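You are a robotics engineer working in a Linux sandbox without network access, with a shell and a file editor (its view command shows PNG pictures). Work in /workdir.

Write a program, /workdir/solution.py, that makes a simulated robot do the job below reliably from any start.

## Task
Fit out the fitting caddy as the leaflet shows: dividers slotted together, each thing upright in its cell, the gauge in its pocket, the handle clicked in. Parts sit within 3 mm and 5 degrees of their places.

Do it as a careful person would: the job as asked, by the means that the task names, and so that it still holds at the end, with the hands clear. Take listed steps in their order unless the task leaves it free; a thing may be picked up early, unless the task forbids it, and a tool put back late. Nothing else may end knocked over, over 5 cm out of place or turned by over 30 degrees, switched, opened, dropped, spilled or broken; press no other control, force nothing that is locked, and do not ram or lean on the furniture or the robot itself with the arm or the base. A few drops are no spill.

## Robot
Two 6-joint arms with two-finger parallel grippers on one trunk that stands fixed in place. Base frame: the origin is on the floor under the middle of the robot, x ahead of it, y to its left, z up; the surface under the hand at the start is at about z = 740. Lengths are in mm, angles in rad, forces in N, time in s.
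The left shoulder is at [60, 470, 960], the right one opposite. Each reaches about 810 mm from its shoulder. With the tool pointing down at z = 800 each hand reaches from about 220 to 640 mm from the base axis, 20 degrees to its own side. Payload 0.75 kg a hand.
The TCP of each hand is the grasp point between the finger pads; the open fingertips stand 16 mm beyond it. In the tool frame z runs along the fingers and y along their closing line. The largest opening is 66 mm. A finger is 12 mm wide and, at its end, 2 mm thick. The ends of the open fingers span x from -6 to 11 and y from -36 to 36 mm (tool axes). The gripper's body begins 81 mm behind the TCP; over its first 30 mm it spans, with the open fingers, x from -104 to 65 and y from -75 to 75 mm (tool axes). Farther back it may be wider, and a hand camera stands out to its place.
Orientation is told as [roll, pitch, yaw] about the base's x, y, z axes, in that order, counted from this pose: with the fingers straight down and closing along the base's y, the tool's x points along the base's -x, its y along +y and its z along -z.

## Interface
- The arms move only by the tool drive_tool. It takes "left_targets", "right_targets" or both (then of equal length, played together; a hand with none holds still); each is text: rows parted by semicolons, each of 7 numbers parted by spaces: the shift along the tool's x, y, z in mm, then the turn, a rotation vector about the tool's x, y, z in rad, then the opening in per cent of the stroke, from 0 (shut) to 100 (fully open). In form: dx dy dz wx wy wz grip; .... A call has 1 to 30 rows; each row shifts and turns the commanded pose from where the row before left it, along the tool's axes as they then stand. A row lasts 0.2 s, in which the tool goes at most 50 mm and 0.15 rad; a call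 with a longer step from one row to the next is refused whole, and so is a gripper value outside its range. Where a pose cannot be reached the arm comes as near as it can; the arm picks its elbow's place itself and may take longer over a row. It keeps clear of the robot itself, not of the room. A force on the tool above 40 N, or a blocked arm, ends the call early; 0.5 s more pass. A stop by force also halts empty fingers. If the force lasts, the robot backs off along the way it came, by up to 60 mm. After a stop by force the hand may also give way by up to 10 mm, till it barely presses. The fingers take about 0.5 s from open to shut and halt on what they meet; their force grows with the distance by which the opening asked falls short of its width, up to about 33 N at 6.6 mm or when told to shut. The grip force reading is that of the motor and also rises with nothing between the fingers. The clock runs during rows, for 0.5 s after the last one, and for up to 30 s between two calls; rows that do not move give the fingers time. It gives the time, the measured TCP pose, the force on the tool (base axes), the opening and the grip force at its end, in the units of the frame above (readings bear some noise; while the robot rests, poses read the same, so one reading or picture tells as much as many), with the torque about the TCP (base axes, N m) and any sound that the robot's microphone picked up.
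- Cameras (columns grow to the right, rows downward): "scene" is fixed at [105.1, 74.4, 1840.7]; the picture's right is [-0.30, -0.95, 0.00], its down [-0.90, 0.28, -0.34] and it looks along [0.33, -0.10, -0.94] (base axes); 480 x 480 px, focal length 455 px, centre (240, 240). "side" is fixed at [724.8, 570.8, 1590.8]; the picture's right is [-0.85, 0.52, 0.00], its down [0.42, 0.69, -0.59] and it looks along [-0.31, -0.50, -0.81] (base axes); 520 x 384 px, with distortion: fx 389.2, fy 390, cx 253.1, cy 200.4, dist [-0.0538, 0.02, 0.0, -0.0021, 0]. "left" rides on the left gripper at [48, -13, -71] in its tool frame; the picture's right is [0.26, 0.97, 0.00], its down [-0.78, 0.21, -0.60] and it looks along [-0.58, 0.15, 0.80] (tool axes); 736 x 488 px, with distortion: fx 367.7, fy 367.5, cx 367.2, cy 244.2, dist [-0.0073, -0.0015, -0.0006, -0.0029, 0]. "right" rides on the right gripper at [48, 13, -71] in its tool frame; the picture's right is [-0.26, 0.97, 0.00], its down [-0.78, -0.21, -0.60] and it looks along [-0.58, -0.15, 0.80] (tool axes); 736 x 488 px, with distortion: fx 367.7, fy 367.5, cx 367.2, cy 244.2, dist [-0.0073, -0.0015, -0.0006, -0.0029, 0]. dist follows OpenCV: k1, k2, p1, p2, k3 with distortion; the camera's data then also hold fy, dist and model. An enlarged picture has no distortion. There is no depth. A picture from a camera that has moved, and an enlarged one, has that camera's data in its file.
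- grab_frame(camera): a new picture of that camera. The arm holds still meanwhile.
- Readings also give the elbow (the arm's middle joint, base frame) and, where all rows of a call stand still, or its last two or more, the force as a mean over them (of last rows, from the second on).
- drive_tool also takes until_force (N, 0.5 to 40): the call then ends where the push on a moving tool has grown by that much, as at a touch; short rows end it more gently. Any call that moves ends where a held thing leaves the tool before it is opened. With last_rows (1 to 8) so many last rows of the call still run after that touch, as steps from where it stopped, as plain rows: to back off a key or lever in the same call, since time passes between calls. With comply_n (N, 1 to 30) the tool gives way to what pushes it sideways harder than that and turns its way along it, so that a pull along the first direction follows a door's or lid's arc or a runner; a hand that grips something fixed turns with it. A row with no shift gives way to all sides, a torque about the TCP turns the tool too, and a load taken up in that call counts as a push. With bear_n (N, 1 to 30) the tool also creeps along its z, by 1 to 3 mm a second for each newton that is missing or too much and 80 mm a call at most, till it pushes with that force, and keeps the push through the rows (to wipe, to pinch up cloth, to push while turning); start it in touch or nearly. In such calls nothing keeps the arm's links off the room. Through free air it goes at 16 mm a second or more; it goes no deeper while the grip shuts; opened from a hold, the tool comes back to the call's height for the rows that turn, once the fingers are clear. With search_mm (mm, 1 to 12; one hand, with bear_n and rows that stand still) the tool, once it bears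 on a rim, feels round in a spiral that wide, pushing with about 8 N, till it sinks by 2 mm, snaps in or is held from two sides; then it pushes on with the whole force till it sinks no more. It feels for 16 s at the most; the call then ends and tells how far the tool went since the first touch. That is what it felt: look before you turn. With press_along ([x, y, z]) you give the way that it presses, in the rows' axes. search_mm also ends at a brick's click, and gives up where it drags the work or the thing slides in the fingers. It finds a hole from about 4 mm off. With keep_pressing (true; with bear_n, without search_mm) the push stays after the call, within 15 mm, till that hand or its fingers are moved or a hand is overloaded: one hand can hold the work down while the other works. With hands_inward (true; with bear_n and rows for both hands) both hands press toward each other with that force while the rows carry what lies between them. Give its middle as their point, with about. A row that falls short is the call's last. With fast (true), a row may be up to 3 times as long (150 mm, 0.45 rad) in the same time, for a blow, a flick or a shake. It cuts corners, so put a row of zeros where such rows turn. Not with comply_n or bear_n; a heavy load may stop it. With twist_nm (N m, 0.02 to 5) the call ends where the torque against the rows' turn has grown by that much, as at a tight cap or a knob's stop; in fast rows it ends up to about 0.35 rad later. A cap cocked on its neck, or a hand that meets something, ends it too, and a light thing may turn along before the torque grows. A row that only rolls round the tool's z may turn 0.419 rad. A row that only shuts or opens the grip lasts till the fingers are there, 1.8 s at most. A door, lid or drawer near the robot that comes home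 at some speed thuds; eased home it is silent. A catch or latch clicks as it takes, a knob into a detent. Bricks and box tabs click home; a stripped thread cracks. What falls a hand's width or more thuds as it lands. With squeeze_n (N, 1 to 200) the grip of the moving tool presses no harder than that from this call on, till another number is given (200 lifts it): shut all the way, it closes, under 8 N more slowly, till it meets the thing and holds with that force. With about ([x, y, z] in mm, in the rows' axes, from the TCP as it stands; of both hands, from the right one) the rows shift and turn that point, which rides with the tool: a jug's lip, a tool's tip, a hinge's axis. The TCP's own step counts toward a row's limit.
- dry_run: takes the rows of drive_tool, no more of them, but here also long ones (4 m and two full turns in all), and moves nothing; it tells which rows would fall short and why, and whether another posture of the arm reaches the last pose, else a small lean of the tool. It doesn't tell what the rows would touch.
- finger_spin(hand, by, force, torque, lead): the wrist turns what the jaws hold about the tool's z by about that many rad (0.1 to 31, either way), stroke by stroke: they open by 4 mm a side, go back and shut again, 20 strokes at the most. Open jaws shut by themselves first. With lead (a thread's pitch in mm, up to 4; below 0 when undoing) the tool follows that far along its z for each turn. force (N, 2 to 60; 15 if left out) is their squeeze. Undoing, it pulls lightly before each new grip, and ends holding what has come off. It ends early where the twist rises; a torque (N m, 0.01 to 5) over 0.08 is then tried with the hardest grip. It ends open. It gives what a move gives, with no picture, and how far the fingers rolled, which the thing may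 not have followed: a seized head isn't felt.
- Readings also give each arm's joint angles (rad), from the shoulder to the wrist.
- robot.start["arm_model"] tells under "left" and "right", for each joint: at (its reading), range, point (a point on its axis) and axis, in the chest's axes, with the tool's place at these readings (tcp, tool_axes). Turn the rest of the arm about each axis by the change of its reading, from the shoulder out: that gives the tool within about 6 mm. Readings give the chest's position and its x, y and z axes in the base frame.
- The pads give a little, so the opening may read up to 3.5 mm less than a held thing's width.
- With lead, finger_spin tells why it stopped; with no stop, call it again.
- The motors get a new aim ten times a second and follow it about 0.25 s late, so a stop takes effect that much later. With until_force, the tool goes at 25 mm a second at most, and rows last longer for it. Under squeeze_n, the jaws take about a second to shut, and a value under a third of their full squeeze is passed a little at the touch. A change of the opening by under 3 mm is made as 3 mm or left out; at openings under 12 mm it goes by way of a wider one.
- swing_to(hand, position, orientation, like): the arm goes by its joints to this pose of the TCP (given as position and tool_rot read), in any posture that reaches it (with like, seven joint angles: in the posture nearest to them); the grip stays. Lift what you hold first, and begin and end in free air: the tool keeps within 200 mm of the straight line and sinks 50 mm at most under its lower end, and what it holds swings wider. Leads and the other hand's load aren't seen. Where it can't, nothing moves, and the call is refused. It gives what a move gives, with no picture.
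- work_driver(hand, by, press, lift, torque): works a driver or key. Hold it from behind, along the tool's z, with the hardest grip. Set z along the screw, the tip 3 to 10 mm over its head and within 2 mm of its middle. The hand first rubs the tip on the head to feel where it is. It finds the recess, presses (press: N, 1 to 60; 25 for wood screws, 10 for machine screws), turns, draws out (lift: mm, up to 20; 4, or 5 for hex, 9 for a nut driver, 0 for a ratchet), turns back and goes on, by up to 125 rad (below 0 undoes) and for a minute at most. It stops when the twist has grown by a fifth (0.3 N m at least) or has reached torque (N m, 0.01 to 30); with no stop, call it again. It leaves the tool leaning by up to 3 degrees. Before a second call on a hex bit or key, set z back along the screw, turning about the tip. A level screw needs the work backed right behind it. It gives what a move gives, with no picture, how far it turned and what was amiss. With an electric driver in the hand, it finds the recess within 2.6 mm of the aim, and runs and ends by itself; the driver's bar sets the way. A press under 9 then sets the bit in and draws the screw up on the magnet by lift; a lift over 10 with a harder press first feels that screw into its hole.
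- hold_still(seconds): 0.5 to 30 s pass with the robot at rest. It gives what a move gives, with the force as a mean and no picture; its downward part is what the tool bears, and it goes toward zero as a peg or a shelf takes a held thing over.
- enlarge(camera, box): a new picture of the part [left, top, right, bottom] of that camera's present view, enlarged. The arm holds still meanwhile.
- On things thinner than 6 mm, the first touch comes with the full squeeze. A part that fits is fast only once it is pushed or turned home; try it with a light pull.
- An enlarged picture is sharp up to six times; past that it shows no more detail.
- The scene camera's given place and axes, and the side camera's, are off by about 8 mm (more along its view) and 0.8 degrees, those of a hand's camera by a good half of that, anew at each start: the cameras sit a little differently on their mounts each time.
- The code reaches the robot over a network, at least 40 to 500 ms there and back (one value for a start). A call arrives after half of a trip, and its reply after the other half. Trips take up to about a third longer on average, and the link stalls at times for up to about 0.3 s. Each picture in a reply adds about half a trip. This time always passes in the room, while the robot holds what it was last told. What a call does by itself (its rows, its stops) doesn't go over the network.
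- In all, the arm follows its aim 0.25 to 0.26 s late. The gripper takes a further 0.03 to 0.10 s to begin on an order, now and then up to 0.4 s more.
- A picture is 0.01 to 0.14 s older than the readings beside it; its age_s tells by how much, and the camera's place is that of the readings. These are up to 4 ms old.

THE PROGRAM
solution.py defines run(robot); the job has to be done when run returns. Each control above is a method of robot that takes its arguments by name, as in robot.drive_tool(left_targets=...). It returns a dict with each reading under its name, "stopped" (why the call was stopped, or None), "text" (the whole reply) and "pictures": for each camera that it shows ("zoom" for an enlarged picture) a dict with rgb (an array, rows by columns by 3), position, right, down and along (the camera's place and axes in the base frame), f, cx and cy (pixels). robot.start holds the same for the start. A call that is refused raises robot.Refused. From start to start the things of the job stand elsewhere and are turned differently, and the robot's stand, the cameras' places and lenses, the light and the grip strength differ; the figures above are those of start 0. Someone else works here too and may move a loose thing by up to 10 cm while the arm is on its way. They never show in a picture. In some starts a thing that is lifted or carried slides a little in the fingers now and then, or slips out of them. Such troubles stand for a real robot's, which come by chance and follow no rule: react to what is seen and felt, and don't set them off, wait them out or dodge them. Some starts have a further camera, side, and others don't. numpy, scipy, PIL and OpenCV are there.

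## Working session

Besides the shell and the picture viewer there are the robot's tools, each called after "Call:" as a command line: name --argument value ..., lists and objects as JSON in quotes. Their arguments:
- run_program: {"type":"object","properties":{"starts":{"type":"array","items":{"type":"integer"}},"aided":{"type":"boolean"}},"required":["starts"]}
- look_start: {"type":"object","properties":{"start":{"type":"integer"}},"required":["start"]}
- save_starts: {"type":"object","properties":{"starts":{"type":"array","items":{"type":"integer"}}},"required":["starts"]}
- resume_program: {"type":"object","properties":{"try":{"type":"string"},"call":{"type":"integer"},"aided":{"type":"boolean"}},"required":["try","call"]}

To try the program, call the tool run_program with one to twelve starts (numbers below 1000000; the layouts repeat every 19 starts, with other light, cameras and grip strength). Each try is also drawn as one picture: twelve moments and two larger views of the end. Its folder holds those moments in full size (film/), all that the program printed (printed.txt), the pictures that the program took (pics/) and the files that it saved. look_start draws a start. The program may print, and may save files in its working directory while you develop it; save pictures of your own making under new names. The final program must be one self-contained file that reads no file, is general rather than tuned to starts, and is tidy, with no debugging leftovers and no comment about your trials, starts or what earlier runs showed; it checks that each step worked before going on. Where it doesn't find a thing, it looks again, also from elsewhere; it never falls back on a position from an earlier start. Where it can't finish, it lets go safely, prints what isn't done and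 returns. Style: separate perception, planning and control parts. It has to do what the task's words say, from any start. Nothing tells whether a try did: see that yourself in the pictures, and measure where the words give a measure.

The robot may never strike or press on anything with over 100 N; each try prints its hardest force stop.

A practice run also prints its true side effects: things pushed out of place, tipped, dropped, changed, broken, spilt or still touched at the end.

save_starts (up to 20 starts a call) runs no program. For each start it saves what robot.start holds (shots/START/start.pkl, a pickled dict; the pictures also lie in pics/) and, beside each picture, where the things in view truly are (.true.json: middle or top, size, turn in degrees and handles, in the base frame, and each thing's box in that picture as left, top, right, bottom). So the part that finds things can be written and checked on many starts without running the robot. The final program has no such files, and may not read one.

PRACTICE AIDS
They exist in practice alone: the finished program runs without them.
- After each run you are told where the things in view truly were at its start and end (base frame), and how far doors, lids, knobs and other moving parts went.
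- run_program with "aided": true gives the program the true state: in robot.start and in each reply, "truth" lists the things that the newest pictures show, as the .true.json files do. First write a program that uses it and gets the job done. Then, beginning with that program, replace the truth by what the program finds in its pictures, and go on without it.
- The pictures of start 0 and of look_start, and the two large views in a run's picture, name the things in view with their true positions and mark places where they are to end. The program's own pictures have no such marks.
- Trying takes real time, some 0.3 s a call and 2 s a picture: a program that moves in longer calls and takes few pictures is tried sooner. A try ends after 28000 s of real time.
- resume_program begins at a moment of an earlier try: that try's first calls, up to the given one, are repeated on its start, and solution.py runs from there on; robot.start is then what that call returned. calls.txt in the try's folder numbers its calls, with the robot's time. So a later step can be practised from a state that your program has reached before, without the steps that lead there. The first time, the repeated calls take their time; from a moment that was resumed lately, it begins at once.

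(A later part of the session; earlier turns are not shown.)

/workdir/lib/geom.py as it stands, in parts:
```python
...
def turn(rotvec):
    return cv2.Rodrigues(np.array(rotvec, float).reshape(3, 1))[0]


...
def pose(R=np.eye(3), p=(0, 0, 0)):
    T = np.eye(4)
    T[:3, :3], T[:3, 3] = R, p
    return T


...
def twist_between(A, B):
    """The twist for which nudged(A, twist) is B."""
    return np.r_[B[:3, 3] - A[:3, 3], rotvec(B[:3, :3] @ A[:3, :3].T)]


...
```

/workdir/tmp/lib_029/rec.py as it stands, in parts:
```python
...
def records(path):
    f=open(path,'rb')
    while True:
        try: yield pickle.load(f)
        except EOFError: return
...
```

```bash
cd /workdir; for r in 0 7 4 13 10; do echo == $r; grep -v '^$' runs/030_start$r/printed.txt | grep -v 'saved at' | grep -v 'slot_2[0-9]* sup.* gap [123]\.[0-9] sl \[.\{20,34\}\] \[.*zzz' | cut -c1-170 | awk -v r=$r '!/slot_2/ || r==7' | head -$([ $r == 7 ] && echo 62 || echo 48); done
```

```text
== 0
missing []
long divider 1 left direct cost 1.1 lean 0 [-15.   0.  20.] cpu 14 t 5
  #1 c19 appro78 sup 0.47 all 0.59 [ -2.2   0.9 -47.1  -0.2   0.2   1.9]
  #2 c25 appro89 sup 0.53 all 0.59 [ 0.3 -0.  -0.1  0.3 -0.1  0. ]
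DROP long divider 1 [400. 338. 792.] c 27
Trying again: the long divider 1 has left the fingers.
REVIEW c29
   found long divider 1 rack [400. 337. 746.] x [-0.06 -1.    0.  ] z [-0.01  0.    1.  ] tilt 1 moved ?
long divider 1 left direct cost 1.1 lean 0 [-15.   0.  20.] cpu 17 t 51
  #3 c43 appro78 sup 0.45 all 0.59 [ -0.7   1.3 -44.3   1.5   0.   -0.3]
  #4 c47 appro89 sup 0.40 all 0.52 [ 0.8  0.7 -0.2  2.2 -0.   0.4]
short divider 1 left direct cost 0.8 lean 0 [ 0.  0. 20.] cpu 22 t 135
  #12 c87 appro78 sup 0.51 all 0.60 [  1.   -1.3 -45.1  -0.2   0.2  -0. ]
  #13 c92 appro89 sup 0.65 all 0.69 [ 0.9 -0.6  0.3  0.2  0.3 -0.5]
DROP short divider 1 [357. 340. 776.] c 94
Trying again: the short divider 1 has left the fingers.
REVIEW c96
   found short divider 1 rack [357. 339. 746.] x [-0.06 -1.   -0.  ] z [-0.01  0.    1.  ] tilt 0 moved ?
short divider 1 left direct cost 0.8 lean 0 [ 0.  0. 20.] cpu 25 t 171
  #14 c111 appro78 sup 0.46 all 0.58 [ -0.   -0.6 -44.8  -0.6   0.1   0.3]
  #15 c115 appro89 sup 0.55 all 0.64 [-0.   0.2  0.4 -0.1 -0.   0.1]
short divider 2 left direct cost 1.5 lean 12 [ 0.  0. 20.] cpu 30 t 238
  #23 c150 appro78 sup 0.45 all 0.57 [-10.4  -1.  -43.4   0.   -0.    0.4]
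  #24 c154 appro89 sup 0.60 all 0.55 [-0.2  0.7 -0.5  0.1  0.1  0.2]
DROP short divider 2 [442. 335. 791.] c 156
Trying again: the short divider 2 has left the fingers.
REVIEW c158
   found short divider 2 None [ 193. -208.  742.] x [0.01 1.   0.  ] z [ 1.   -0.01  0.  ] tilt 90 moved ?
Trying again: the short divider 2 is out of reach.
REVIEW c170
Trying again: the short divider 2 is out of reach.
REVIEW c180
Trying again: the short divider 2 is out of reach.
REVIEW c190
Trying again: the short divider 2 is out of reach.
REVIEW c200
Trying again: the short divider 2 is out of reach.
REVIEW c210
FAILED short divider 2 too many tries
{'swing_to': (2, 2), 'grab_frame': (37, 37), 'enlarge': (96, 53), 'drive_tool': (84, 201)}
UNDONE ['long divider 2', 'short divider 2', 'short divider 3', 'black reel', 'blue reel', 'grey reel', 'white reel', 'red reel', 'purple reel', 'needle case', 'button po
== 7
missing []
short divider 1 left direct cost 0.7 lean 0 [ 0.  0. 20.] cpu 14 t 5
  #1 c19 appro78 sup 0.58 all 0.61 [ -2.1  -7.4 -47.6  -0.2  -0.3  -0.3]
  #2 c23 appro89 sup 0.55 all 0.61 [ 0.9 -0.4  0.7  0.  -0.1  0.1]
DROP short divider 1 [456. 446. 790.] c 25
Trying again: the short divider 1 has left the fingers.
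REVIEW c27
   found short divider 1 rack [457. 446. 746.] x [-0.29 -0.96  0.  ] z [ 0.01 -0.    1.  ] tilt 0 moved ?
short divider 1 left direct cost 0.7 lean 0 [ 0.  0. 20.] cpu 16 t 48
  #3 c41 appro78 sup 0.54 all 0.60 [ -2.2  -1.6 -45.5  -0.3  -0.2  -0.2]
  #4 c45 appro89 sup 0.56 all 0.62 [ 0.3  0.1  0.3 -0.3 -0.1 -0.2]
  #5 c53 slot_216 sup 0.69/0.46 all 0.63/0.56 gap 3.0 sl [-1.   0.  -0.6 -0.2 -0.1 -0. ] [ 1.7  2.9 74.3  1.3 -3.3 -0.1]
  #6 c58 slot_228 sup 0.71/0.54 all 0.61/0.55 gap 3.0 sl [-0.9  0.1 -0.7 -0.1 -0.  -0.1] [ 2.2 -0.4 38.6 -0.2 -3.1  0.3]
  #7 c61 slot_234 sup 0.70/0.45 all 0.60/0.51 gap 3.0 sl [-0.9  0.1 -0.6 -0.1  0.1 -0.2] [ 3.  -0.1 29.7 -0.2 -3.7 -0.2]
  #8 c64 slot_234 sup 0.67/0.46 all 0.58/0.50 gap 3.0 sl [-1.   0.1 -0.7 -0.1  0.  -0.2] [-0.5  0.4 19.5 -0.1 -1.  -0. ]
  #9 c68 slot_238 sup 0.70/0.45 all 0.55/0.49 gap 3.0 sl [-1.   0.1 -0.8 -0.1  0.  -0.3] [-0.3 -0.3 -0.1 -0.1  0.1 -0.1]
  #10 c72 slot_241 sup 0.53/0.38 all 0.58/0.50 [-0.2 -0.4 -0.1 -0.2  0.  -0.1]
long divider 2 left direct cost 1.2 lean 0 [-15.   0.  20.] cpu 20 t 113
  #11 c77 appro78 sup 0.49 all 0.52 [  1.5  -2.  -46.   -1.9  -0.4   0.1]
  #12 c81 appro89 sup 0.52 all 0.53 [-0.6 -1.5 -0.1 -0.5  0.1 -0.2]
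DROP long divider 2 [617. 396. 775.] c 83
Trying again: the long divider 2 has left the fingers.
REVIEW c85
   found long divider 2 rack [618. 396. 746.] x [-0.29 -0.96  0.  ] z [-0.02  0.01  1.  ] tilt 1 moved ?
long divider 2 left direct cost 1.2 lean 0 [-15.   0.  20.] cpu 23 t 147
  #13 c100 appro78 sup 0.48 all 0.50 [ -1.3  -1.6 -43.6  -1.7   0.   -0.2]
  #14 c104 appro89 sup 0.51 all 0.53 [-0.8 -0.5 -0.2 -0.6 -0.  -0.3]
  #15 c113 slot_216 sup 0.69/0.57 all 0.60/0.57 gap 3.0 sl [ 0.5  0.  -0.4 -0.5  0.  -0.1] [ 0.9  1.2 72.4  0.6 -2.5  0.3]
  #16 c120 slot_228 sup 0.67/0.57 all 0.60/0.57 gap 3.0 sl [ 0.5  0.  -0.2 -0.5  0.  -0.2] [ 1.8  0.7 39.  -0.  -2.5  0.2]
  #17 c123 slot_234 sup 0.65/0.67 all 0.61/0.59 gap 3.0 sl [ 0.4 -0.  -0.3 -0.5  0.1 -0.2] [ 2.4  0.1 30.7  0.2 -2.9  0. ]
  #18 c126 slot_234 sup 0.63/0.66 all 0.55/0.56 gap 3.0 sl [ 0.5 -0.2 -0.9 -0.5  6.3  0.2] [-1.5 -0.2 22.9  0.3  5.8 -0.4]
  #19 c133 slot_228 sup 0.68/0.64 all 0.60/0.57 gap 3.0 sl [ 0.1 -0.1 -0.8 -0.5  6.7 -0. ] [ 1.7  0.1 38.9 -0.2 -2.4 -0.1]
  #20 c136 slot_234 sup 0.67/0.68 all 0.62/0.58 gap 3.0 sl [-0.  -0.1 -0.9 -0.5  6.8 -0.1] [ 1.5  0.3 30.6  0.2 -2.7 -0.1]
  #21 c139 slot_234 sup 0.62/0.66 all 0.60/0.56 gap 3.0 sl [-0.  -0.2 -1.2 -0.4 13.   0.3] [-0.6  0.2 23.1  0.6  5.5 -0.7]
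  #22 c144 slot_228 sup 0.66/0.66 all 0.59/0.57 gap 3.0 sl [-0.6 -0.1 -1.3 -0.4 13.5  0.2] [ 1.5  0.1 38.1  0.  -2.1 -0.2]
  #23 c147 slot_234 sup 0.65/0.69 all 0.60/0.58 gap 3.0 sl [-1.  -0.1 -1.2 -0.5 13.6  0.1] [ 2.7 -0.1 30.9  0.2 -2.9  0.1]
  #24 c150 slot_234 sup 0.67/0.64 all 0.61/0.56 gap 3.0 sl [-0.8 -0.1 -1.4  0.  15.5  0.3] [ 0.9  0.8 27.4 -0.3  0.6 -0.5]
  #25 c156 slot_228 sup 0.69/0.66 all 0.60/0.57 gap 3.0 sl [-0.8 -0.1 -1.4 -0.3 15.9  0.1] [ 1.3  0.8 37.3  0.5 -1.9  0.2]
  #26 c160 slot_228 sup 0.69/0.64 all 0.59/0.56 gap 3.0 sl [-0.9 -0.1 -1.4 -0.4 15.9  0.1] [ 1.8  0.2 39.4  0.1 -2.5 -0.1]
  #27 c163 slot_234 sup 0.68/0.69 all 0.60/0.58 gap 3.0 sl [-1.1 -0.1 -1.5 -0.5 16.7  0.1] [ 3.  -0.  30.3  0.2 -2.3  0.2]
  #28 c166 slot_234 sup 0.67/0.69 all 0.60/0.58 gap 3.0 sl [-1.  -0.1 -1.8  0.  17.1  0.1] [ 2.8  0.8 28.8  0.1 -0.9 -0.1]
  #29 c171 slot_228 sup 0.71/0.67 all 0.60/0.57 gap 3.0 sl [-1.1 -0.1 -1.6 -0.2 17.1  0.1] [ 1.2 -0.1 38.1  0.1 -2.6  0. ]
  #30 c174 slot_234 sup 0.69/0.69 all 0.61/0.58 gap 3.0 sl [-1.2 -0.1 -1.6 -0.4 17.2  0. ] [ 2.6 -0.2 30.9  0.3 -3.  -0.1]
  #31 c177 slot_234 sup 0.69/0.69 all 0.62/0.58 gap 3.0 sl [-1.3 -0.1 -1.9  0.1 17.7  0. ] [ 2.3  0.9 28.8 -0.1 -0.9 -0. ]
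Trying again: the long divider 2 does not go in.
REVIEW c178
  #32 c192 slot_216 sup 0.72/0.60 all 0.61/0.56 gap 3.0 sl [-1.2 -0.1 -1.9 -0.6 18.   0. ] [-0.4  1.8 74.8  0.6 -2.7 -0.2]
  #33 c198 slot_228 sup 0.71/0.67 all 0.61/0.58 gap 3.0 sl [-1.3 -0.1 -1.8 -0.5 17.9  0.1] [ 1.  -0.2 36.8 -0.1 -2.5 -0. ]
  #34 c201 slot_234 sup 0.68/0.69 all 0.61/0.59 gap 3.0 sl [-1.5 -0.1 -1.7 -0.5 17.9 -0.1] [ 3.   0.5 30.9  0.2 -3.   0.1]
  #35 c204 slot_234 sup 0.67/0.67 all 0.62/0.58 gap 3.0 sl [-1.4 -0.1 -2.   0.  18.2 -0. ] [ 2.4  0.8 28.8 -0.1 -0.9 -0.1]
  #36 c209 slot_228 sup 0.71/0.67 all 0.60/0.58 gap 3.0 sl [-1.5 -0.1 -1.8 -0.2 18.2  0.1] [ 1.5 -0.1 37.7  0.2 -2.4  0. ]
  #37 c212 slot_234 sup 0.69/0.68 all 0.61/0.58 gap 3.0 sl [-1.5 -0.  -1.9 -0.4 18.4  0. ] [ 2.   0.2 30.8  0.4 -3.  -0. ]
  #38 c215 slot_234 sup 0.70/0.63 all 0.63/0.57 gap 3.0 sl [-1.7 -0.1 -2.2  0.  22.   0.4] [ 0.5  0.6 25.7 -0.2  2.5 -0.5]
  #39 c220 slot_228 sup 0.68/0.68 all 0.61/0.57 gap 3.0 sl [-1.9 -0.1 -2.  -0.3 22.1  0.2] [ 1.6  0.1 37.3  0.3 -2.2  0.4]
  #40 c223 slot_234 sup 0.67/0.68 all 0.61/0.57 gap 3.0 sl [-1.9 -0.1 -2.1 -0.4 22.3  0.1] [ 1.4 -0.1 30.7  0.2 -2.9 -0.1]
  #41 c226 slot_234 sup 0.67/0.68 all 0.62/0.58 gap 3.0 sl [-2.  -0.1 -2.2 -0.1 22.6 -0.1] [ 0.3  2.1 28.7 -0.2 -1.   0.6]
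  #42 c234 slot_228 sup 0.70/0.65 all 0.61/0.57 gap 3.0 sl [-2.  -0.  -2.  -0.3 22.7  0.1] [ 2.   1.3 38.1  0.3 -2.5  0.1]
  #43 c237 slot_228 sup 0.69/0.66 all 0.60/0.57 gap 3.0 sl [-2.  -0.1 -2.  -0.3 22.7  0.1] [ 1.4  0.6 38.1  0.1 -2.3  0.1]
  #44 c240 slot_234 sup 0.66/0.69 all 0.61/0.58 gap 3.0 sl [-2.1 -0.1 -2.1 -0.5 22.8 -0. ] [ 2.6  0.7 30.7  0.3 -2.8  0.2]
  #45 c243 slot_234 sup 0.67/0.69 all 0.60/0.58 gap 3.0 sl [-1.9 -0.1 -2.4  0.1 23.2  0.1] [ 2.4  1.7 28.7 -0.2 -0.9  0.5]
  #46 c246 slot_228 sup 0.66/0.66 all 0.60/0.57 gap 3.0 sl [-1.8 -0.1 -2.3  0.  23.2  0.1] [ 1.4  0.9 36.9  0.  -2.5  0.1]
  #47 c249 slot_234 sup 0.67/0.68 all 0.61/0.58 gap 3.0 sl [-2.2 -0.  -2.3 -0.3 23.4 -0.1] [ 1.9  1.2 30.6  0.3 -2.8  0.5]
== 4
missing []
blue reel right direct cost 0.6 lean 12 [ 1.  0. 41.] cpu 14 t 4
  #1 c19 appro78 sup 0.00 all 0.08 [ -9.8   0.9 -43.5  -0.2  -0.   -0.2]
Trying again: the blue reel is not where it should be.
REVIEW c20
   found blue reel None [371. -70. 740.] x [1. 0. 0.] z [0. 0. 1.] tilt 0 moved ?
blue reel right direct cost 0.7 lean 12 [ 1.  0. 41.] cpu 30 t 33
  #2 c34 appro78 sup 0.76 all 0.67 [-13.9  -9.8 -44.2   1.8   0.3   0.3]
  #3 c38 appro89 sup 0.77 all 0.68 [ 0.1 -1.4 -0.   0.3 -0.2  0.1]
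  #4 c46 set_d173 sup 0.75/0.66 all 0.61/0.65 gap 33.1 sl [-0.3 -0.  -0.6 -0.7  0.2  0.1] [-0.9 -5.7 63.5  0.2  0.2 -0. ]
  #5 c52 set_d178 sup 0.79/0.60 all 0.62/0.63 gap 33.1 sl [-0.4 -0.1 -0.6 -0.6  0.1  0. ] [-0.4  2.7  8.2  0.4 -0.2  0. ]
  #6 c56 set_d183 sup 0.79/0.60 all 0.59/0.62 gap 33.1 sl [-0.3 -0.1 -0.7 -0.6  0.1  0. ] [-0.  -0.3 -0.1 -0.3  0.2  0. ]
  #7 c60 set_d191 sup 0.79/0.67 all 0.62/0.65 [ 0.1 -0.3  0.   0.   0.  -0. ]
pincushion right direct cost 4.3 lean 21 [ 0.  0. 34.] cpu 34 t 94
  #8 c65 appro78 sup 0.69 all 0.68 [-19.1  -0.5 -43.1   0.3  -0.3  -0. ]
  #9 c70 appro89 sup 0.60 all 0.62 [ 1.5  0.4  0.5 -0.2  0.3  0.2]
DROP pincushion [ 626. -190.  781.] c 74
Trying again: the pincushion has left the fingers.
REVIEW c76
   found pincushion None [ 643. -183.  740.] x [ 1. -0.  0.] z [0. 0. 1.] tilt 0 moved ?
pincushion right direct cost 5.1 lean 21 [ 0.  0. 34.] cpu 54 t 136
  #10 c90 appro78 sup 0.62 all 0.62 [ 9.7 -2.   6.2  0.4  1.7  0.5]
   STOP 93 stopped in row 3 (right hand): the force on the tool passed its limit at 44 N (the readings are from after the
Trying again: the right arm was stopped: stopped in row 3 (right hand): the force on the tool passed its limit at 44 N (the readings are from after the stop); the command
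REVIEW c94
pincushion right direct cost 5.1 lean 21 [ 0.  0. 34.] cpu 58 t 177
  #11 c109 appro78 sup 0.67 all 0.67 [-19.3   0.6 -47.4  -0.2  -0.4   0.1]
  #12 c115 appro89 sup 0.60 all 0.60 [ 1.1 -0.1  1.4 -0.1  0.2 -0.2]
  #13 c123 set_d173 sup 0.54/0.65 all 0.55/0.64 gap 35.6 sl [-0.8 -0.  -2.   0.2  0.3 -0. ] [-1.5 -0.7 65.5  0.1  0.4 -0. ]
  #14 c129 set_d178 sup 0.56/0.52 all 0.55/0.63 gap 35.6 sl [-0.9  0.  -0.8  0.4  0.5 -0.1] [-0.6 -0.6  4.3 -0.5  0.2  0. ]
  #15 c136 set_d183 sup 0.52/0.58 all 0.57/0.63 gap 35.6 sl [-0.8 -0.  -1.6  0.5  0.3 -0.1] [-1.2 -1.3  0.1 -0.2  0.2  0. ]
  #16 c141 set_d183 sup 0.58/0.60 all 0.57/0.63 gap 35.6 sl [-0.8 -0.  -1.6  0.4  0.5 -0.1] [ 1.3 -0.4  0.1 -0.  -0.1 -0. ]
  #17 c145 set_d191 sup 0.60/0.58 all 0.59/0.64 [ 1.2 -0.5  0.   0.   0.  -0. ]
{'swing_to': (3, 3), 'grab_frame': (25, 22), 'enlarge': (46, 30), 'drive_tool': (74, 126)}
UNDONE ['long divider 1', 'long divider 2', 'short divider 1', 'short divider 2', 'short divider 3', 'black reel', 'grey reel', 'white reel', 'red reel', 'purple reel', '
== 13
missing []
needle case right direct cost 0.5 lean 12 [ 1.  0. 40.] cpu 13 t 6
  #1 c19 appro78 sup 0.67 all 0.73 [ -9.8 -10.  -46.3   1.1   1.    2.2]
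  #2 c23 appro89 sup 0.63 all 0.69 [ 0.6 -0.3 -0.1  0.   0.3  0. ]
DROP needle case [ 427. -234.  794.] c 27
Trying again: the needle case has left the fingers.
REVIEW c29
   found needle case None [ 419. -246.  756.] x [-0.02 -0.03 -1.  ] z [-0.87 -0.49  0.03] tilt 88 moved ?
needle case right HANDOVER cost 0.7 lean 2 [ 0.  5. 11.] cpu 32 t 70
   STOP 43 stopped in row 9 (right hand): the force on the tool passed its limit at 50 N (the readings are from after the
Trying again: the right arm was stopped: stopped in row 9 (right hand): the force on the tool passed its limit at 50 N (the readings are from after the stop); the command
REVIEW c43
needle case right HANDOVER cost 0.7 lean 2 [ 0.  5. 11.] cpu 34 t 112
  #3 c58 appro78 sup 0.64 all 0.74 [ -0.1  -1.  -43.8  -0.2   0.3   0.5]
  #4 c62 appro89 sup 0.68 all 0.72 [ 0.8  0.6  0.3 -0.2  0.3 -0.5]
MEETING needle case right cost 2.2 [310. -90. 910.] yaw 30 pads [-0. -2. 40.] z [-0.   -0.36 -0.93] 1s
  #5 c71 appro78 sup 0.71/0.43 all 0.67/0.20 [ -7.1 -11.8 -42.6   0.4  -2.3  -0.5]
  #6 c77 appro89 sup 0.75/0.41 all 0.69/0.20 [-1.3 -0.4 -1.7 -0.1 -0.1 -0.2]
  #7 c86 set_d173 sup 0.62/0.59 all 0.70/0.50 gap 33.6 sl [ 1.   0.   3.5  0.4  0.6 -0.1] [ 2.3  1.  60.5 -0.5  0.7  0. ]
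  #8 c92 set_d178 sup 0.60/0.67 all 0.69/0.45 gap 33.6 sl [ 1.1  0.   3.5  0.4  0.5 -0.1] [ 0.9  1.   6.8  0.2 -0.6  0. ]
  #9 c96 set_d183 sup 0.59/0.67 all 0.68/0.46 gap 33.6 sl [ 1.2  0.   3.5  0.3  0.8 -0. ] [ 0.4  0.5 -0.8  0.2  0.3 -0. ]
  #10 c100 set_d191 sup 0.75/0.71 all 0.69/0.46 [1.3 0.2 0.  0.  0.  0. ]
chalk box right direct cost 0.6 lean 12 [ 1.  0. 37.] cpu 40 t 224
  #11 c106 appro78 sup 0.79 all 0.68 [-10.8  -2.5 -44.2  -0.1   0.1  -0.1]
  #12 c110 appro89 sup 0.75 all 0.66 [-0.1  0.1 -0.1 -0.   0.1  0.1]
DROP chalk box [ 485. -150.  796.] c 114
Trying again: the chalk box has left the fingers.
REVIEW c116
   found chalk box None [ 462. -208.  759.] x [ 0.  0. -1.] z [0.42 0.91 0.  ] tilt 90 moved ?
chalk box right HANDOVER cost 0.3 lean 0 [ 0.  5. 11.] cpu 67 t 276
  #13 c130 appro78 sup 0.69 all 0.69 [ -0.2   0.2 -45.5  -0.3   0.1   0.1]
  #14 c134 appro89 sup 0.71 all 0.74 [ 0.1 -0.1  0.4  0.1  0.2 -0. ]
MEETING chalk box right cost 2.6 [310.    0.  915.5] yaw -90 pads [ 1.  0. 37.] z [ 0.21  0.   -0.98] 0s
  #15 c144 appro78 sup 0.85/0.57 all 0.71/0.57 [-10.6  -0.1 -43.5  -1.    0.9  -0.1]
  #16 c151 appro89 sup 0.74/0.50 all 0.68/0.50 [-0.2  1.3 -0.7  0.1  0.2 -0.2]
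  #17 c161 set_d173 sup 0.82/0.64 all 0.64/0.64 gap 37.4 sl [ 0.2  0.   0.9 -0.5 -0.6  0.3] [ 0.4  1.4 61.1  1.6 -0.7 -0.3]
  #18 c167 set_d178 sup 0.67/0.70 all 0.56/0.63 gap 37.4 sl [ 0.1  0.1  1.4 -0.5 -1.1  0.3] [ 1.5 -0.6  7.  -0.3 -0.5 -0.1]
  #19 c172 set_d183 sup 0.70/0.72 all 0.55/0.64 gap 37.4 sl [ 0.   0.   1.1 -0.4 -1.2  0.2] [ 0.5  0.  -0.4 -0.1 -0.1  0.1]
  #20 c176 set_d191 sup 0.72/0.79 all 0.65/0.64 [-0.2 -0.1  0.   0.   0.   0.2]
{'swing_to': (3, 6), 'grab_frame': (32, 37), 'enlarge': (45, 56), 'drive_tool': (99, 211)}
UNDONE ['long divider 1', 'long divider 2', 'short divider 1', 'short divider 2', 'short divider 3', 'black reel', 'blue reel', 'grey reel', 'white reel', 'red reel', 'pu
== 10
missing []
handle left direct cost 3.1 lean 31 [ 4.  2. 91.] cpu 14 t 5
  #1 c19 appro78 sup 0.79 all 0.71 [-27.7  -4.8 -37.8   0.3   0.6   1.2]
  #2 c25 appro89 sup 0.54 all 0.54 [-0.6 -1.4  1.5  0.2 -0.4  0.4]
DROP handle [605.  56. 779.] c 27
Trying again: the handle has left the fingers.
REVIEW c29
   found handle stand [605.  55. 745.] x [-0.16  0.99  0.  ] z [-0.1  -0.02  0.99] tilt 6 moved ?
handle left direct cost 2.5 lean 32 [ 2.  4. 91.] cpu 17 t 54
  #3 c43 appro78 sup 0.83 all 0.68 [ -8.2  13.9 -41.    5.8  -0.8  -1. ]
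  #4 c48 appro89 sup 0.59 all 0.57 [ 0.6 10.8  9.2  7.  -0.2 -2. ]
  #5 c50 appro89 sup 0.59 all 0.56 [ 2.2 11.5  7.1  7.2  0.1 -2. ]
  #14 c95 appro78 sup 0.68 all 0.63 [  1.    0.6 -47.3  -0.1  -0.   -0.7]
  #15 c99 appro89 sup 0.68 all 0.64 [ 1.3 -0.7  0.4  0.1 -0.5 -0. ]
   press -6.0 force [-8.4  8.4  8.2] moved [-1.4  0.8 -0.7  0.1 -0.2 -0. ] gap 11.0 None
   press -11.0 force [ 7.  -8.3 19. ] moved [-1.3  0.9 -2.1  0.2 -0.2 -0.1] gap 11.4 snap
   press 0.0 force [-6.2  8.1 -2.5] moved [-1.4  0.8  0.1  0.2 -0.1  0. ] gap 11.0 None
gauge left direct cost 1.0 lean 0 [ 0.  0. 24.] cpu 25 t 189
  #16 c109 appro78 sup 0.51 all 0.66 [ -1.3   1.6 -49.4   0.4   0.    0.4]
  #17 c113 appro89 sup 0.50 all 0.61 [ 0.9  0.7  0.7  0.3 -0.   0.4]
DROP gauge [440. 281. 791.] c 115
Trying again: the gauge has left the fingers.
REVIEW c117
   found gauge rack [441. 281. 746.] x [ 0.37 -0.93 -0.  ] z [0.02 0.01 1.  ] tilt 1 moved ?
gauge left direct cost 1.0 lean 0 [ 0.  0. 24.] cpu 27 t 218
  #18 c132 appro78 sup 0.51 all 0.66 [  0.2  -1.7 -45.6  -1.    0.2   0.3]
  #19 c136 appro89 sup 0.50 all 0.62 [ 1.6  0.3  0.7 -0.6  0.1 -0.2]
{'swing_to': (2, 2), 'grab_frame': (32, 29), 'enlarge': (42, 24), 'drive_tool': (89, 189)}
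UNDONE ['long divider 1', 'long divider 2', 'short divider 1', 'short divider 2', 'short divider 3', 'black reel', 'blue reel', 'grey reel', 'white reel', 'red reel', 'pu
```

```bash
cd /workdir; cat tmp/calls.py; cat > /tmp/t.py <<'E'
import sys;sys.path[:0]=['/workdir/lib']
from dbg import *
for run,a,b in (('030_start4',71,93),('030_start13',24,43)):
    print(run)
    for i,(n,k,r) in enumerate(rec.records(f'/workdir/runs/{run}/rec.pkl')):
        if a<=i<=b and n in('drive_tool','swing_to'):
            print(i,n,len(str(k.get('right_targets')).split(';')),r['right_position'],r['right_tool_rot'],r['right_joint angles'],r['right_finger_gap'],r['right_ft_force'],{x:v for x,v in r.items() if x not in('text','pictures') and not x.startswith(('left','right','chest')) and v},r['text'].split('\n')[0][:300])
E
OMP_NUM_THREADS=1 python /tmp/t.py
```

```text
import sys;sys.path[:0]=['/workdir/lib']
from dbg import *
a,b=int(sys.argv[2]),int(sys.argv[3])
for i,(n,k,r) in enumerate(rec.records(f'/workdir/runs/{sys.argv[1]}/rec.pkl')):
    if i>b: break
    if i>=a and n=='drive_tool':
        s='left' if 'left_targets' in k else 'right';rows=k[s+'_targets'].split(';')
        print(i,s,len(rows),'t %.1f'%r['t'],r[s+'_position'],(np.array(r[s+'_tool_rot'])/DEG).round(1),'F',r[s+'_ft_force'],'gap',r[s+'_finger_gap'],r.get('heard',''),r['stopped'] or '')
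    elif i>=a: print(i,n,k.get('camera'))
030_start4
71 drive_tool 3 [610.7, -195.6, 784.1] [0.011, -0.393, 0.459] [0.459, 0.89, 0.0, 1.145, 0.016, 0.716, -0.012] 35.6 [-2.5, -1.4, -0.5] {'t': 114.7} t: 114.7
72 drive_tool 10 [610.7, -196.5, 821.9] [0.007, -0.393, 0.459] [0.459, 0.826, 0.0, 1.133, 0.01, 0.791, -0.009] 35.6 [1.1, 1.5, -8.6] {'t': 117.3} t: 117.3
73 drive_tool 30 [603.4, -197.6, 816.4] [0.035, -0.824, 0.457] [0.452, 0.695, 0.0, 1.606, 1.133, 0.044, -1.138] 35.6 [10.1, 3.6, -11.3] {'t': 121.8} t: 121.8
74 drive_tool 3 [604.4, -197.6, 817.9] [0.038, -0.831, 0.454] [0.45, 0.695, 0.0, 1.604, 1.295, 0.044, -1.297] 35.6 [9.9, 4.2, -11.4] {'t': 123.0} t: 123.0
75 drive_tool 3 [605.7, -198.7, 818.7] [0.038, -0.839, 0.449] [0.45, 0.695, 0.0, 1.607, 1.522, 0.037, -1.522] 42.5 [7.7, 4.4, -9.4] {'t': 124.3} t: 124.3
76 drive_tool 13 [605.7, -198.7, 818.8] [0.038, -0.839, 0.449] [0.45, 0.695, 0.0, 1.607, 1.522, 0.037, -1.522] 42.5 [7.6, 3.2, -9.0] {'t': 125.1} t: 125.1
77 drive_tool 1 [605.7, -198.7, 819.7] [0.038, -0.839, 0.447] [0.449, 0.691, 0.0, 1.609, 1.522, 0.037, -1.522] 42.5 [5.7, 4.5, -7.0] {'t': 130.1} t: 130.1
78 drive_tool 25 [170.7, -467.4, 1090.1] [-0.004, 0.03, 0.489] [0.052, -0.799, 0.0, 2.108, -0.017, 1.861, -0.442] 42.5 [0.8, 1.1, -6.1] {'t': 135.9} t: 135.9
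89 drive_tool 23 [634.8, -181.2, 775.7] [0.0, -0.368, 0.452] [0.468, 1.035, 0.0, 0.874, -0.007, 0.864, 0.017] 65.5 [-17.7, -9.7, 5.1] {'t': 160.7} t: 160.7
91 drive_tool 7 [635.7, -177.9, 762.9] [0.0, -0.384, 0.457] [0.471, 1.059, 0.0, 0.876, -0.005, 0.824, 0.016] 55.1 [19.1, 10.4, -7.8] {'t': 163.4} t: 163.4
92 drive_tool 4 [640.0, -175.6, 760.6] [-0.009, -0.414, 0.484] [0.469, 1.063, 0.0, 0.883, -0.003, 0.782, -0.01] 55.4 [-23.2, -11.8, 18.8] {'t': 164.8} t: 164.8
93 drive_tool 8 [641.8, -174.5, 761.5] [-0.015, -0.424, 0.502] [0.471, 1.065, 0.0, 0.881, -0.005, 0.771, -0.028] 55.4 [12.6, 5.5, 2.8] {'stopped': 'stopped in row 3 (right hand): the force on the tool passed its limit at 44 N (the readings are from after the stop); the commanded pose is now the measured one', 't': 165.8, 'stops so far': '1, the hardest at 44 N', 'stopped in row 3 (right hand)': 'the force on the tool passed its limit at 44 N (the readings are from after the stop); the commanded pose is now the measured one'} t: 165.8
030_start13
24 drive_tool 3 [397.3, -242.0, 790.2] [-0.03, -0.238, 0.612] [0.609, 0.387, 0.0, 2.061, -0.065, 0.457, 0.052] 33.8 [-0.6, -0.6, 4.3] {'t': 44.9} t: 44.9
25 drive_tool 10 [396.9, -242.4, 829.1] [-0.028, -0.235, 0.611] [0.607, 0.29, 0.0, 2.042, -0.051, 0.574, 0.038] 33.8 [1.1, -0.3, -10.6] {'t': 48.0} t: 48.0
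26 drive_tool 30 [384.8, -240.5, 823.5] [-0.046, -1.023, 0.64] [0.637, 0.358, 0.0, 2.56, 0.059, -0.799, -0.044] 33.8 [2.2, 1.3, 5.7] {'t': 55.0} t: 55.0
27 drive_tool 1 [384.7, -240.5, 823.0] [-0.049, -1.051, 0.643] [0.637, 0.38, 0.0, 2.567, 0.059, -0.857, -0.042] 33.8 [1.8, 1.4, 6.3] {'t': 56.2} t: 56.2
28 drive_tool 3 [384.0, -240.3, 822.8] [-0.047, -1.052, 0.644] [0.637, 0.38, 0.0, 2.569, 0.056, -0.86, -0.04] 38.9 [0.5, -0.6, 4.8] {'t': 58.0} t: 58.0
29 drive_tool 10 [386.3, -243.4, 867.5] [-0.066, -1.051, 0.651] [0.63, 0.176, 0.0, 2.58, 0.077, -0.667, -0.072] 38.9 [6.3, 2.7, -10.6] {'t': 61.0} t: 61.0
30 drive_tool 30 [204.8, -559.1, 1092.9] [-0.597, -0.145, -0.033] [0.19, -0.785, 0.0, 2.215, 2.524, -1.695, -2.96] 38.9 [1.5, 0.7, -5.5] {'t': 68.1} t: 68.1
31 drive_tool 12 [197.0, -545.2, 1093.8] [-0.504, -0.074, 0.012] [0.169, -0.785, 0.0, 2.175, 2.625, -1.742, -3.06] 38.9 [1.6, 0.0, -6.6] {'t': 69.5} t: 69.5
42 drive_tool 22 [543.9, -604.9, 813.1] [-0.548, -0.024, 0.091] [-0.068, 0.654, 0.0, 1.552, 2.457, -0.941, -2.878] 65.8 [-12.1, 1.2, 2.9] {'t': 100.9} t: 100.9
43 drive_tool 22 [504.5, -811.8, 904.4] [-0.803, -0.185, -0.258] [-0.407, 0.63, 0.0, 1.374, 2.218, -1.051, -2.759] 65.8 [14.2, -3.2, -3.2] {'stopped': 'stopped in row 9 (right hand): the force on the tool passed its limit at 50 N (the readings are from after the stop); the commanded pose is now the measured one', 't': 103.5, 'stops so far': '1, the hardest at 50 N', 'stopped in row 9 (right hand)': 'the force on the tool passed its limit at 50 N (the readings are from after the stop); the commanded pose is now the measured one'} t: 103.5
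```

View /workdir/runs/030_start8/film.png

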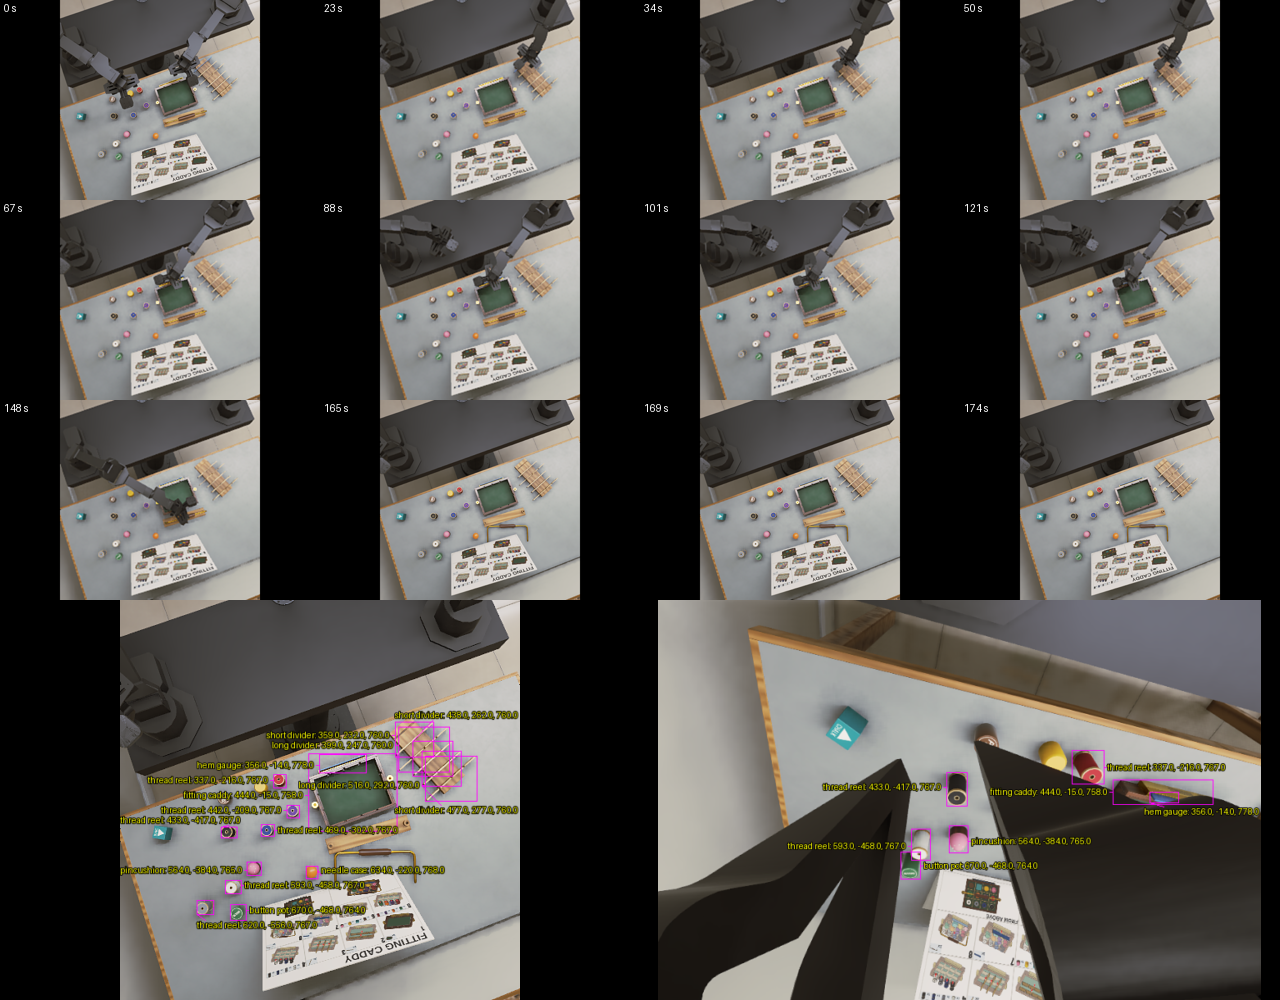

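```bash
cd /workdir; cat > /tmp/t.py <<'E'
import sys;sys.path[:0]=['/workdir/lib']
from dbg import *
for run,ks in (('030_start4',(73,76,77)),('030_start13',(30,42))):
    for i,(n,k,r) in enumerate(rec.records(f'/workdir/runs/{run}/rec.pkl')):
        if i in ks: print(run,i,r['stopped'],[l for l in r['text'].split('\n') if not l.startswith(('left_','right_','chest'))],list(r.keys())[-4:])
# how far do readings lie from the aim in normal runs?
import collections
for run in ['029_start40','029_start47','029_start63','030_start10']:
    kin=None;aim={};E=[];texts=collections.Counter()
    for i,(n,k,r) in enumerate(rec.records(f'/workdir/runs/{run}/rec.pkl')):
        if n=='swing_to': aim[k['hand']]=pose(Rotation.from_euler('xyz',k['orientation']).as_matrix()@DOWN,k['position'])
        if n=='drive_tool':
            s='left' if 'left_targets' in k else 'right'
            for row in k[s+'_targets'].split(';'):
                v=np.array(row.split(),float);aim[s]=aim[s]@pose(turn(v[3:6]),v[:3])
            T=pose(Rotation.from_euler('xyz',r[s+'_tool_rot']).as_matrix()@DOWN,r[s+'_position'])
            if r['stopped']: aim[s]=T
            t=twist_between(aim[s],T);E.append((norm(t[:3]),norm(t[3:])))
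            for l in r['text'].split('\n'):
                if not l.startswith(('left_','right_','chest','t:')): texts[l[:80]]+=1
    print(run,np.percentile(E,[50,99,100],axis=0).round(3).tolist(),texts)
E
OMP_NUM_THREADS=1 python /tmp/t.py
```

```text
030_start4 73 None ['t: 121.8', "right hand out of reach, approached as far as the arm can: row 18 (row 18: the arm can't take that pose from this posture; short by 3.0 mm and 0.017 rad)", "right joints allow a turn about the tool's z of: [4.887, -1.92]"] ["right joints allow a turn about the tool's z of", 'chest position', 'chest axes', 'pictures']
030_start4 76 None ['t: 125.1', "right hand out of reach, approached as far as the arm can: row 1 (row 1: the arm can't take that pose from this posture; short by 5.0 mm and 0.105 rad)", "right joints allow a turn about the tool's z of: [5.411, -1.571]"] ["right joints allow a turn about the tool's z of", 'chest position', 'chest axes', 'pictures']
030_start4 77 None ['t: 130.1', "left joints allow a turn about the tool's z of: [2.443, -3.491]"] ["left joints allow a turn about the tool's z of", 'chest position', 'chest axes', 'pictures']
030_start13 30 None ['t: 68.1', "right joints allow a turn about the tool's z of: [5.934, 0.0]"] ["right joints allow a turn about the tool's z of", 'chest position', 'chest axes', 'pictures']
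030_start13 42 None ['t: 100.9', "right joints allow a turn about the tool's z of: [5.934, -0.175]"] ["right joints allow a turn about the tool's z of", 'chest position', 'chest axes', 'pictures']
029_start40 [[10.1, 0.025], [36.819, 0.061], [41.673, 0.065]] Counter({"right joints allow a turn about the tool's z of: [2.967, -2.967]": 52, "right joints allow a turn about the tool's z of: [2.793, -3.142]": 38, "right joints allow a turn about the tool's z of: [3.142, -2.793]": 38, "right joints allow a turn about the tool's z of: [2.967, -3.142]": 34, "left joints allow a turn about the tool's z of: [2.443, -3.491]": 32, "right joints allow a turn about the tool's z of: [3.142, -2.967]": 23, "right joints allow a turn about the tool's z of: [2.793, -3.316]": 19, "left joints allow a turn about the tool's z of: [1.745, -4.363]": 16, "left joints allow a turn about the tool's z of: [1.571, -4.363]": 16, "left joints allow a turn about the tool's z of: [2.618, -3.491]": 16, "right joints allow a turn about the tool's z of: [2.094, -3.84]": 15, "left joints allow a turn about the tool's z of: [2.269, -3.665]": 14, "left joints allow a turn about the tool's z of: [3.142, -2.967]": 14, "left joints allow a turn about the tool's z of: [4.014, -2.094]": 11, "left joints allow a turn about the tool's z of: [4.189, -1.745]": 11, "left joints allow a turn about the tool's z of: [2.793, -3.316]": 10, "left joints allow a turn about the tool's z of: [4.014, -1.92]": 9, "right joints allow a turn about the tool's z of: [3.491, -2.443]": 9, "right joints allow a turn about the tool's z of: [3.665, -2.443]": 8, "left joints allow a turn about the tool's z of: [2.967, -3.142]": 8, "left joints allow a turn about the tool's z of: [1.745, -4.189]": 8, "left joints allow a turn about the tool's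 z of: [1.92, -4.189]": 8, "right joints allow a turn about the tool's z of: [5.236, -0.698]": 7, "left joints allow a turn about the tool's z of: [1.92, -4.014]": 7, "left joints allow a turn about the tool's z of: [3.84, -2.094]": 5, "left joints allow a turn about the tool's z of: [1.396, -4.538]": 5, "left joints allow a turn about the tool's z of: [1.396, -4.712]": 5, "right joints allow a turn about the tool's z of: [5.061, -0.873]": 5, "right joints allow a turn about the tool's z of: [2.094, -4.014]": 5, "left joints allow a turn about the tool's z of: [2.793, -3.142]": 5, "right joints allow a turn about the tool's z of: [4.189, -1.745]": 4, "right joints allow a turn about the tool's z of: [4.712, -1.222]": 4, "right joints allow a turn about the tool's z of: [4.363, -1.745]": 3, "left joints allow a turn about the tool's z of: [4.189, -1.92]": 2, "right joints allow a turn about the tool's z of: [4.189, -1.92]": 2, "right joints allow a turn about the tool's z of: [4.887, -1.047]": 2, "right joints allow a turn about the tool's z of: [5.236, -0.873]": 2, "right joints allow a turn about the tool's z of: [4.887, -1.222]": 2, "right joints allow a turn about the tool's z of: [2.443, -3.491]": 2, "right joints allow a turn about the tool's z of: [1.745, -4.189]": 1, "left joints allow a turn about the tool's z of: [1.047, -4.887]": 1, "right joints allow a turn about the tool's z of: [4.014, -1.92]": 1, "right joints allow a turn about the tool's z of: [4.712, -1.396]": 1, "right joints allow a turn about the tool's z of: [4.538, -1.396]": 1, "left joints allow a turn about the tool's z of: [0.873, -5.061]": 1, "right joints allow a turn about the tool's z of: [2.269, -3.84]": 1, 'stopped in row 9 (left hand): the held thing left the tool; the commanded pose i':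 1, "right joints allow a turn about the tool's z of: [3.665, -2.269]": 1, "left joints allow a turn about the tool's z of: [2.618, -3.316]": 1, 'heard: snap': 1})
029_start47 [[8.255, 0.02], [35.563, 0.058], [38.643, 0.063]] Counter({"right joints allow a turn about the tool's z of: [2.967, -2.967]": 64, "right joints allow a turn about the tool's z of: [2.967, -3.142]": 59, "left joints allow a turn about the tool's z of: [2.793, -3.142]": 46, "left joints allow a turn about the tool's z of: [2.094, -3.84]": 42, "left joints allow a turn about the tool's z of: [2.967, -2.967]": 35, "right joints allow a turn about the tool's z of: [3.142, -2.793]": 33, "left joints allow a turn about the tool's z of: [1.745, -4.189]": 24, "right joints allow a turn about the tool's z of: [2.618, -3.316]": 24, "left joints allow a turn about the tool's z of: [1.745, -4.363]": 23, "left joints allow a turn about the tool's z of: [3.142, -2.967]": 19, "left joints allow a turn about the tool's z of: [3.84, -2.094]": 18, "left joints allow a turn about the tool's z of: [3.665, -2.269]": 16, "left joints allow a turn about the tool's z of: [3.491, -2.443]": 14, "right joints allow a turn about the tool's z of: [0.349, -5.585]": 12, "left joints allow a turn about the tool's z of: [2.269, -3.84]": 11, "right joints allow a turn about the tool's z of: [2.618, -3.491]": 11, "left joints allow a turn about the tool's z of: [2.269, -3.665]": 10, "left joints allow a turn about the tool's z of: [3.84, -2.269]": 10, "right joints allow a turn about the tool's z of: [3.491, -2.443]": 10, "left joints allow a turn about the tool's z of: [2.967, -3.142]": 10, "right joints allow a turn about the tool's z of: [3.142, -2.967]": 9, "left joints allow a turn about the tool's z of: [2.443, -3.491]": 8, "left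 joints allow a turn about the tool's z of: [1.92, -4.014]": 8, "left joints allow a turn about the tool's z of: [1.047, -4.887]": 6, "right joints allow a turn about the tool's z of: [2.793, -3.142]": 6, "right joints allow a turn about the tool's z of: [5.411, -0.524]": 5, "right joints allow a turn about the tool's z of: [3.84, -2.269]": 5, "right joints allow a turn about the tool's z of: [3.665, -2.443]": 4, "right joints allow a turn about the tool's z of: [2.793, -3.316]": 4, "left joints allow a turn about the tool's z of: [2.793, -3.316]": 4, "right joints allow a turn about the tool's z of: [4.014, -1.92]": 3, "right joints allow a turn about the tool's z of: [4.363, -1.745]": 3, "right joints allow a turn about the tool's z of: [4.538, -1.571]": 3, "left joints allow a turn about the tool's z of: [3.665, -2.443]": 2, "right joints allow a turn about the tool's z of: [5.585, -0.524]": 2, "left joints allow a turn about the tool's z of: [1.222, -4.712]": 2, "right joints allow a turn about the tool's z of: [4.363, -1.571]": 2, "right joints allow a turn about the tool's z of: [3.665, -2.269]": 2, "left joints allow a turn about the tool's z of: [1.92, -4.189]": 2, "right joints allow a turn about the tool's z of: [1.745, -4.189]": 1, "right joints allow a turn about the tool's z of: [1.92, -4.189]": 1, "right joints allow a turn about the tool's z of: [2.269, -3.665]": 1, "right joints allow a turn about the tool's z of: [5.061, -0.873]": 1, "right joints allow a turn about the tool's z of: [5.236, -0.698]": 1, "right joints allow a turn about the tool's z of: [4.189, -1.745]": 1, "right joints allow a turn about the tool's z of: [4.014, -2.094]": 1, "left joints allow a turn about the tool's z of: [1.396, -4.538]": 1, "right joints allow a turn about the tool's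 z of: [3.84, -2.094]": 1, "right joints allow a turn about the tool's z of: [2.094, -4.014]": 1, 'heard: snap': 1})
029_start63 [[8.104, 0.02], [33.627, 0.056], [45.676, 0.068]] Counter({"right joints allow a turn about the tool's z of: [3.142, -2.967]": 63, "right joints allow a turn about the tool's z of: [2.967, -2.967]": 58, "left joints allow a turn about the tool's z of: [3.142, -2.793]": 34, "left joints allow a turn about the tool's z of: [2.269, -3.665]": 27, "left joints allow a turn about the tool's z of: [4.363, -1.571]": 26, "right joints allow a turn about the tool's z of: [2.967, -3.142]": 26, "left joints allow a turn about the tool's z of: [3.316, -2.618]": 23, "right joints allow a turn about the tool's z of: [3.491, -2.443]": 22, "left joints allow a turn about the tool's z of: [4.014, -1.92]": 21, "left joints allow a turn about the tool's z of: [3.491, -2.618]": 20, "right joints allow a turn about the tool's z of: [3.142, -2.793]": 20, "left joints allow a turn about the tool's z of: [2.443, -3.491]": 17, "left joints allow a turn about the tool's z of: [3.142, -2.967]": 17, "left joints allow a turn about the tool's z of: [3.84, -2.094]": 15, "left joints allow a turn about the tool's z of: [1.047, -4.887]": 12, "left joints allow a turn about the tool's z of: [1.92, -4.014]": 11, "right joints allow a turn about the tool's z of: [2.793, -3.142]": 10, "right joints allow a turn about the tool's z of: [2.793, -3.316]": 10, "left joints allow a turn about the tool's z of: [4.712, -1.222]": 9, "left joints allow a turn about the tool's z of: [2.967, -2.967]": 9, "left joints allow a turn about the tool's z of: [1.396, -4.712]": 8, "right joints allow a turn about the tool's z of: [2.269, -3.665]": 8, "left joints allow a turn about the tool's z of: [1.745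, -4.363]": 7, "left joints allow a turn about the tool's z of: [3.665, -2.269]": 6, "left joints allow a turn about the tool's z of: [4.712, -1.396]": 5, "right joints allow a turn about the tool's z of: [3.84, -2.094]": 5, "left joints allow a turn about the tool's z of: [3.84, -2.269]": 5, "right joints allow a turn about the tool's z of: [4.189, -1.745]": 5, "left joints allow a turn about the tool's z of: [2.094, -3.84]": 4, "left joints allow a turn about the tool's z of: [1.745, -4.189]": 4, "right joints allow a turn about the tool's z of: [4.014, -1.92]": 4, "left joints allow a turn about the tool's z of: [2.443, -3.665]": 4, "right joints allow a turn about the tool's z of: [4.363, -1.571]": 3, "right joints allow a turn about the tool's z of: [4.538, -1.396]": 3, "left joints allow a turn about the tool's z of: [2.094, -4.014]": 3, "left joints allow a turn about the tool's z of: [1.396, -4.538]": 3, "left joints allow a turn about the tool's z of: [3.316, -2.793]": 3, "right joints allow a turn about the tool's z of: [3.665, -2.269]": 3, "right joints allow a turn about the tool's z of: [4.538, -1.571]": 2, "right joints allow a turn about the tool's z of: [4.712, -1.396]": 2, "right joints allow a turn about the tool's z of: [4.189, -1.92]": 2, "left joints allow a turn about the tool's z of: [4.014, -2.094]": 2, "left joints allow a turn about the tool's z of: [4.887, -1.222]": 2, "right joints allow a turn about the tool's z of: [3.84, -2.269]": 2, "right joints allow a turn about the tool's z of: [1.571, -4.538]": 1, "left joints allow a turn about the tool's z of: [2.269, -3.84]": 1, "right joints allow a turn about the tool's z of: [1.396, -4.538]": 1, "left joints allow a turn about the tool's z of: [1.222, -4.712]": 1, "left joints allow a turn about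 the tool's z of: [1.571, -4.363]": 1, "left joints allow a turn about the tool's z of: [1.92, -4.189]": 1, "left joints allow a turn about the tool's z of: [1.571, -4.538]": 1, 'stopped in row 7 (left hand): the held thing left the tool; the commanded pose i': 1, "left joints allow a turn about the tool's z of: [3.491, -2.443]": 1, "right joints allow a turn about the tool's z of: [2.443, -3.491]": 1, "right joints allow a turn about the tool's z of: [4.014, -2.094]": 1, "right joints allow a turn about the tool's z of: [3.316, -2.793]": 1, 'heard: snap': 1, "left joints allow a turn about the tool's z of: [2.967, -3.142]": 1})
030_start10 [[11.955, 0.026], [39.461, 0.067], [40.9, 0.067]] Counter({"left joints allow a turn about the tool's z of: [2.269, -3.665]": 25, "left joints allow a turn about the tool's z of: [2.618, -3.316]": 16, "left joints allow a turn about the tool's z of: [2.443, -3.665]": 11, "left joints allow a turn about the tool's z of: [2.269, -3.84]": 11, "left joints allow a turn about the tool's z of: [1.92, -4.014]": 6, "left joints allow a turn about the tool's z of: [2.443, -3.491]": 6, "left joints allow a turn about the tool's z of: [2.094, -4.014]": 5, "left joints allow a turn about the tool's z of: [2.793, -3.316]": 5, "right joints allow a turn about the tool's z of: [3.491, -2.443]": 2, "right joints allow a turn about the tool's z of: [3.142, -2.793]": 1, 'heard: snap': 1, "right joints allow a turn about the tool's z of: [2.269, -3.84]": 1})
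```

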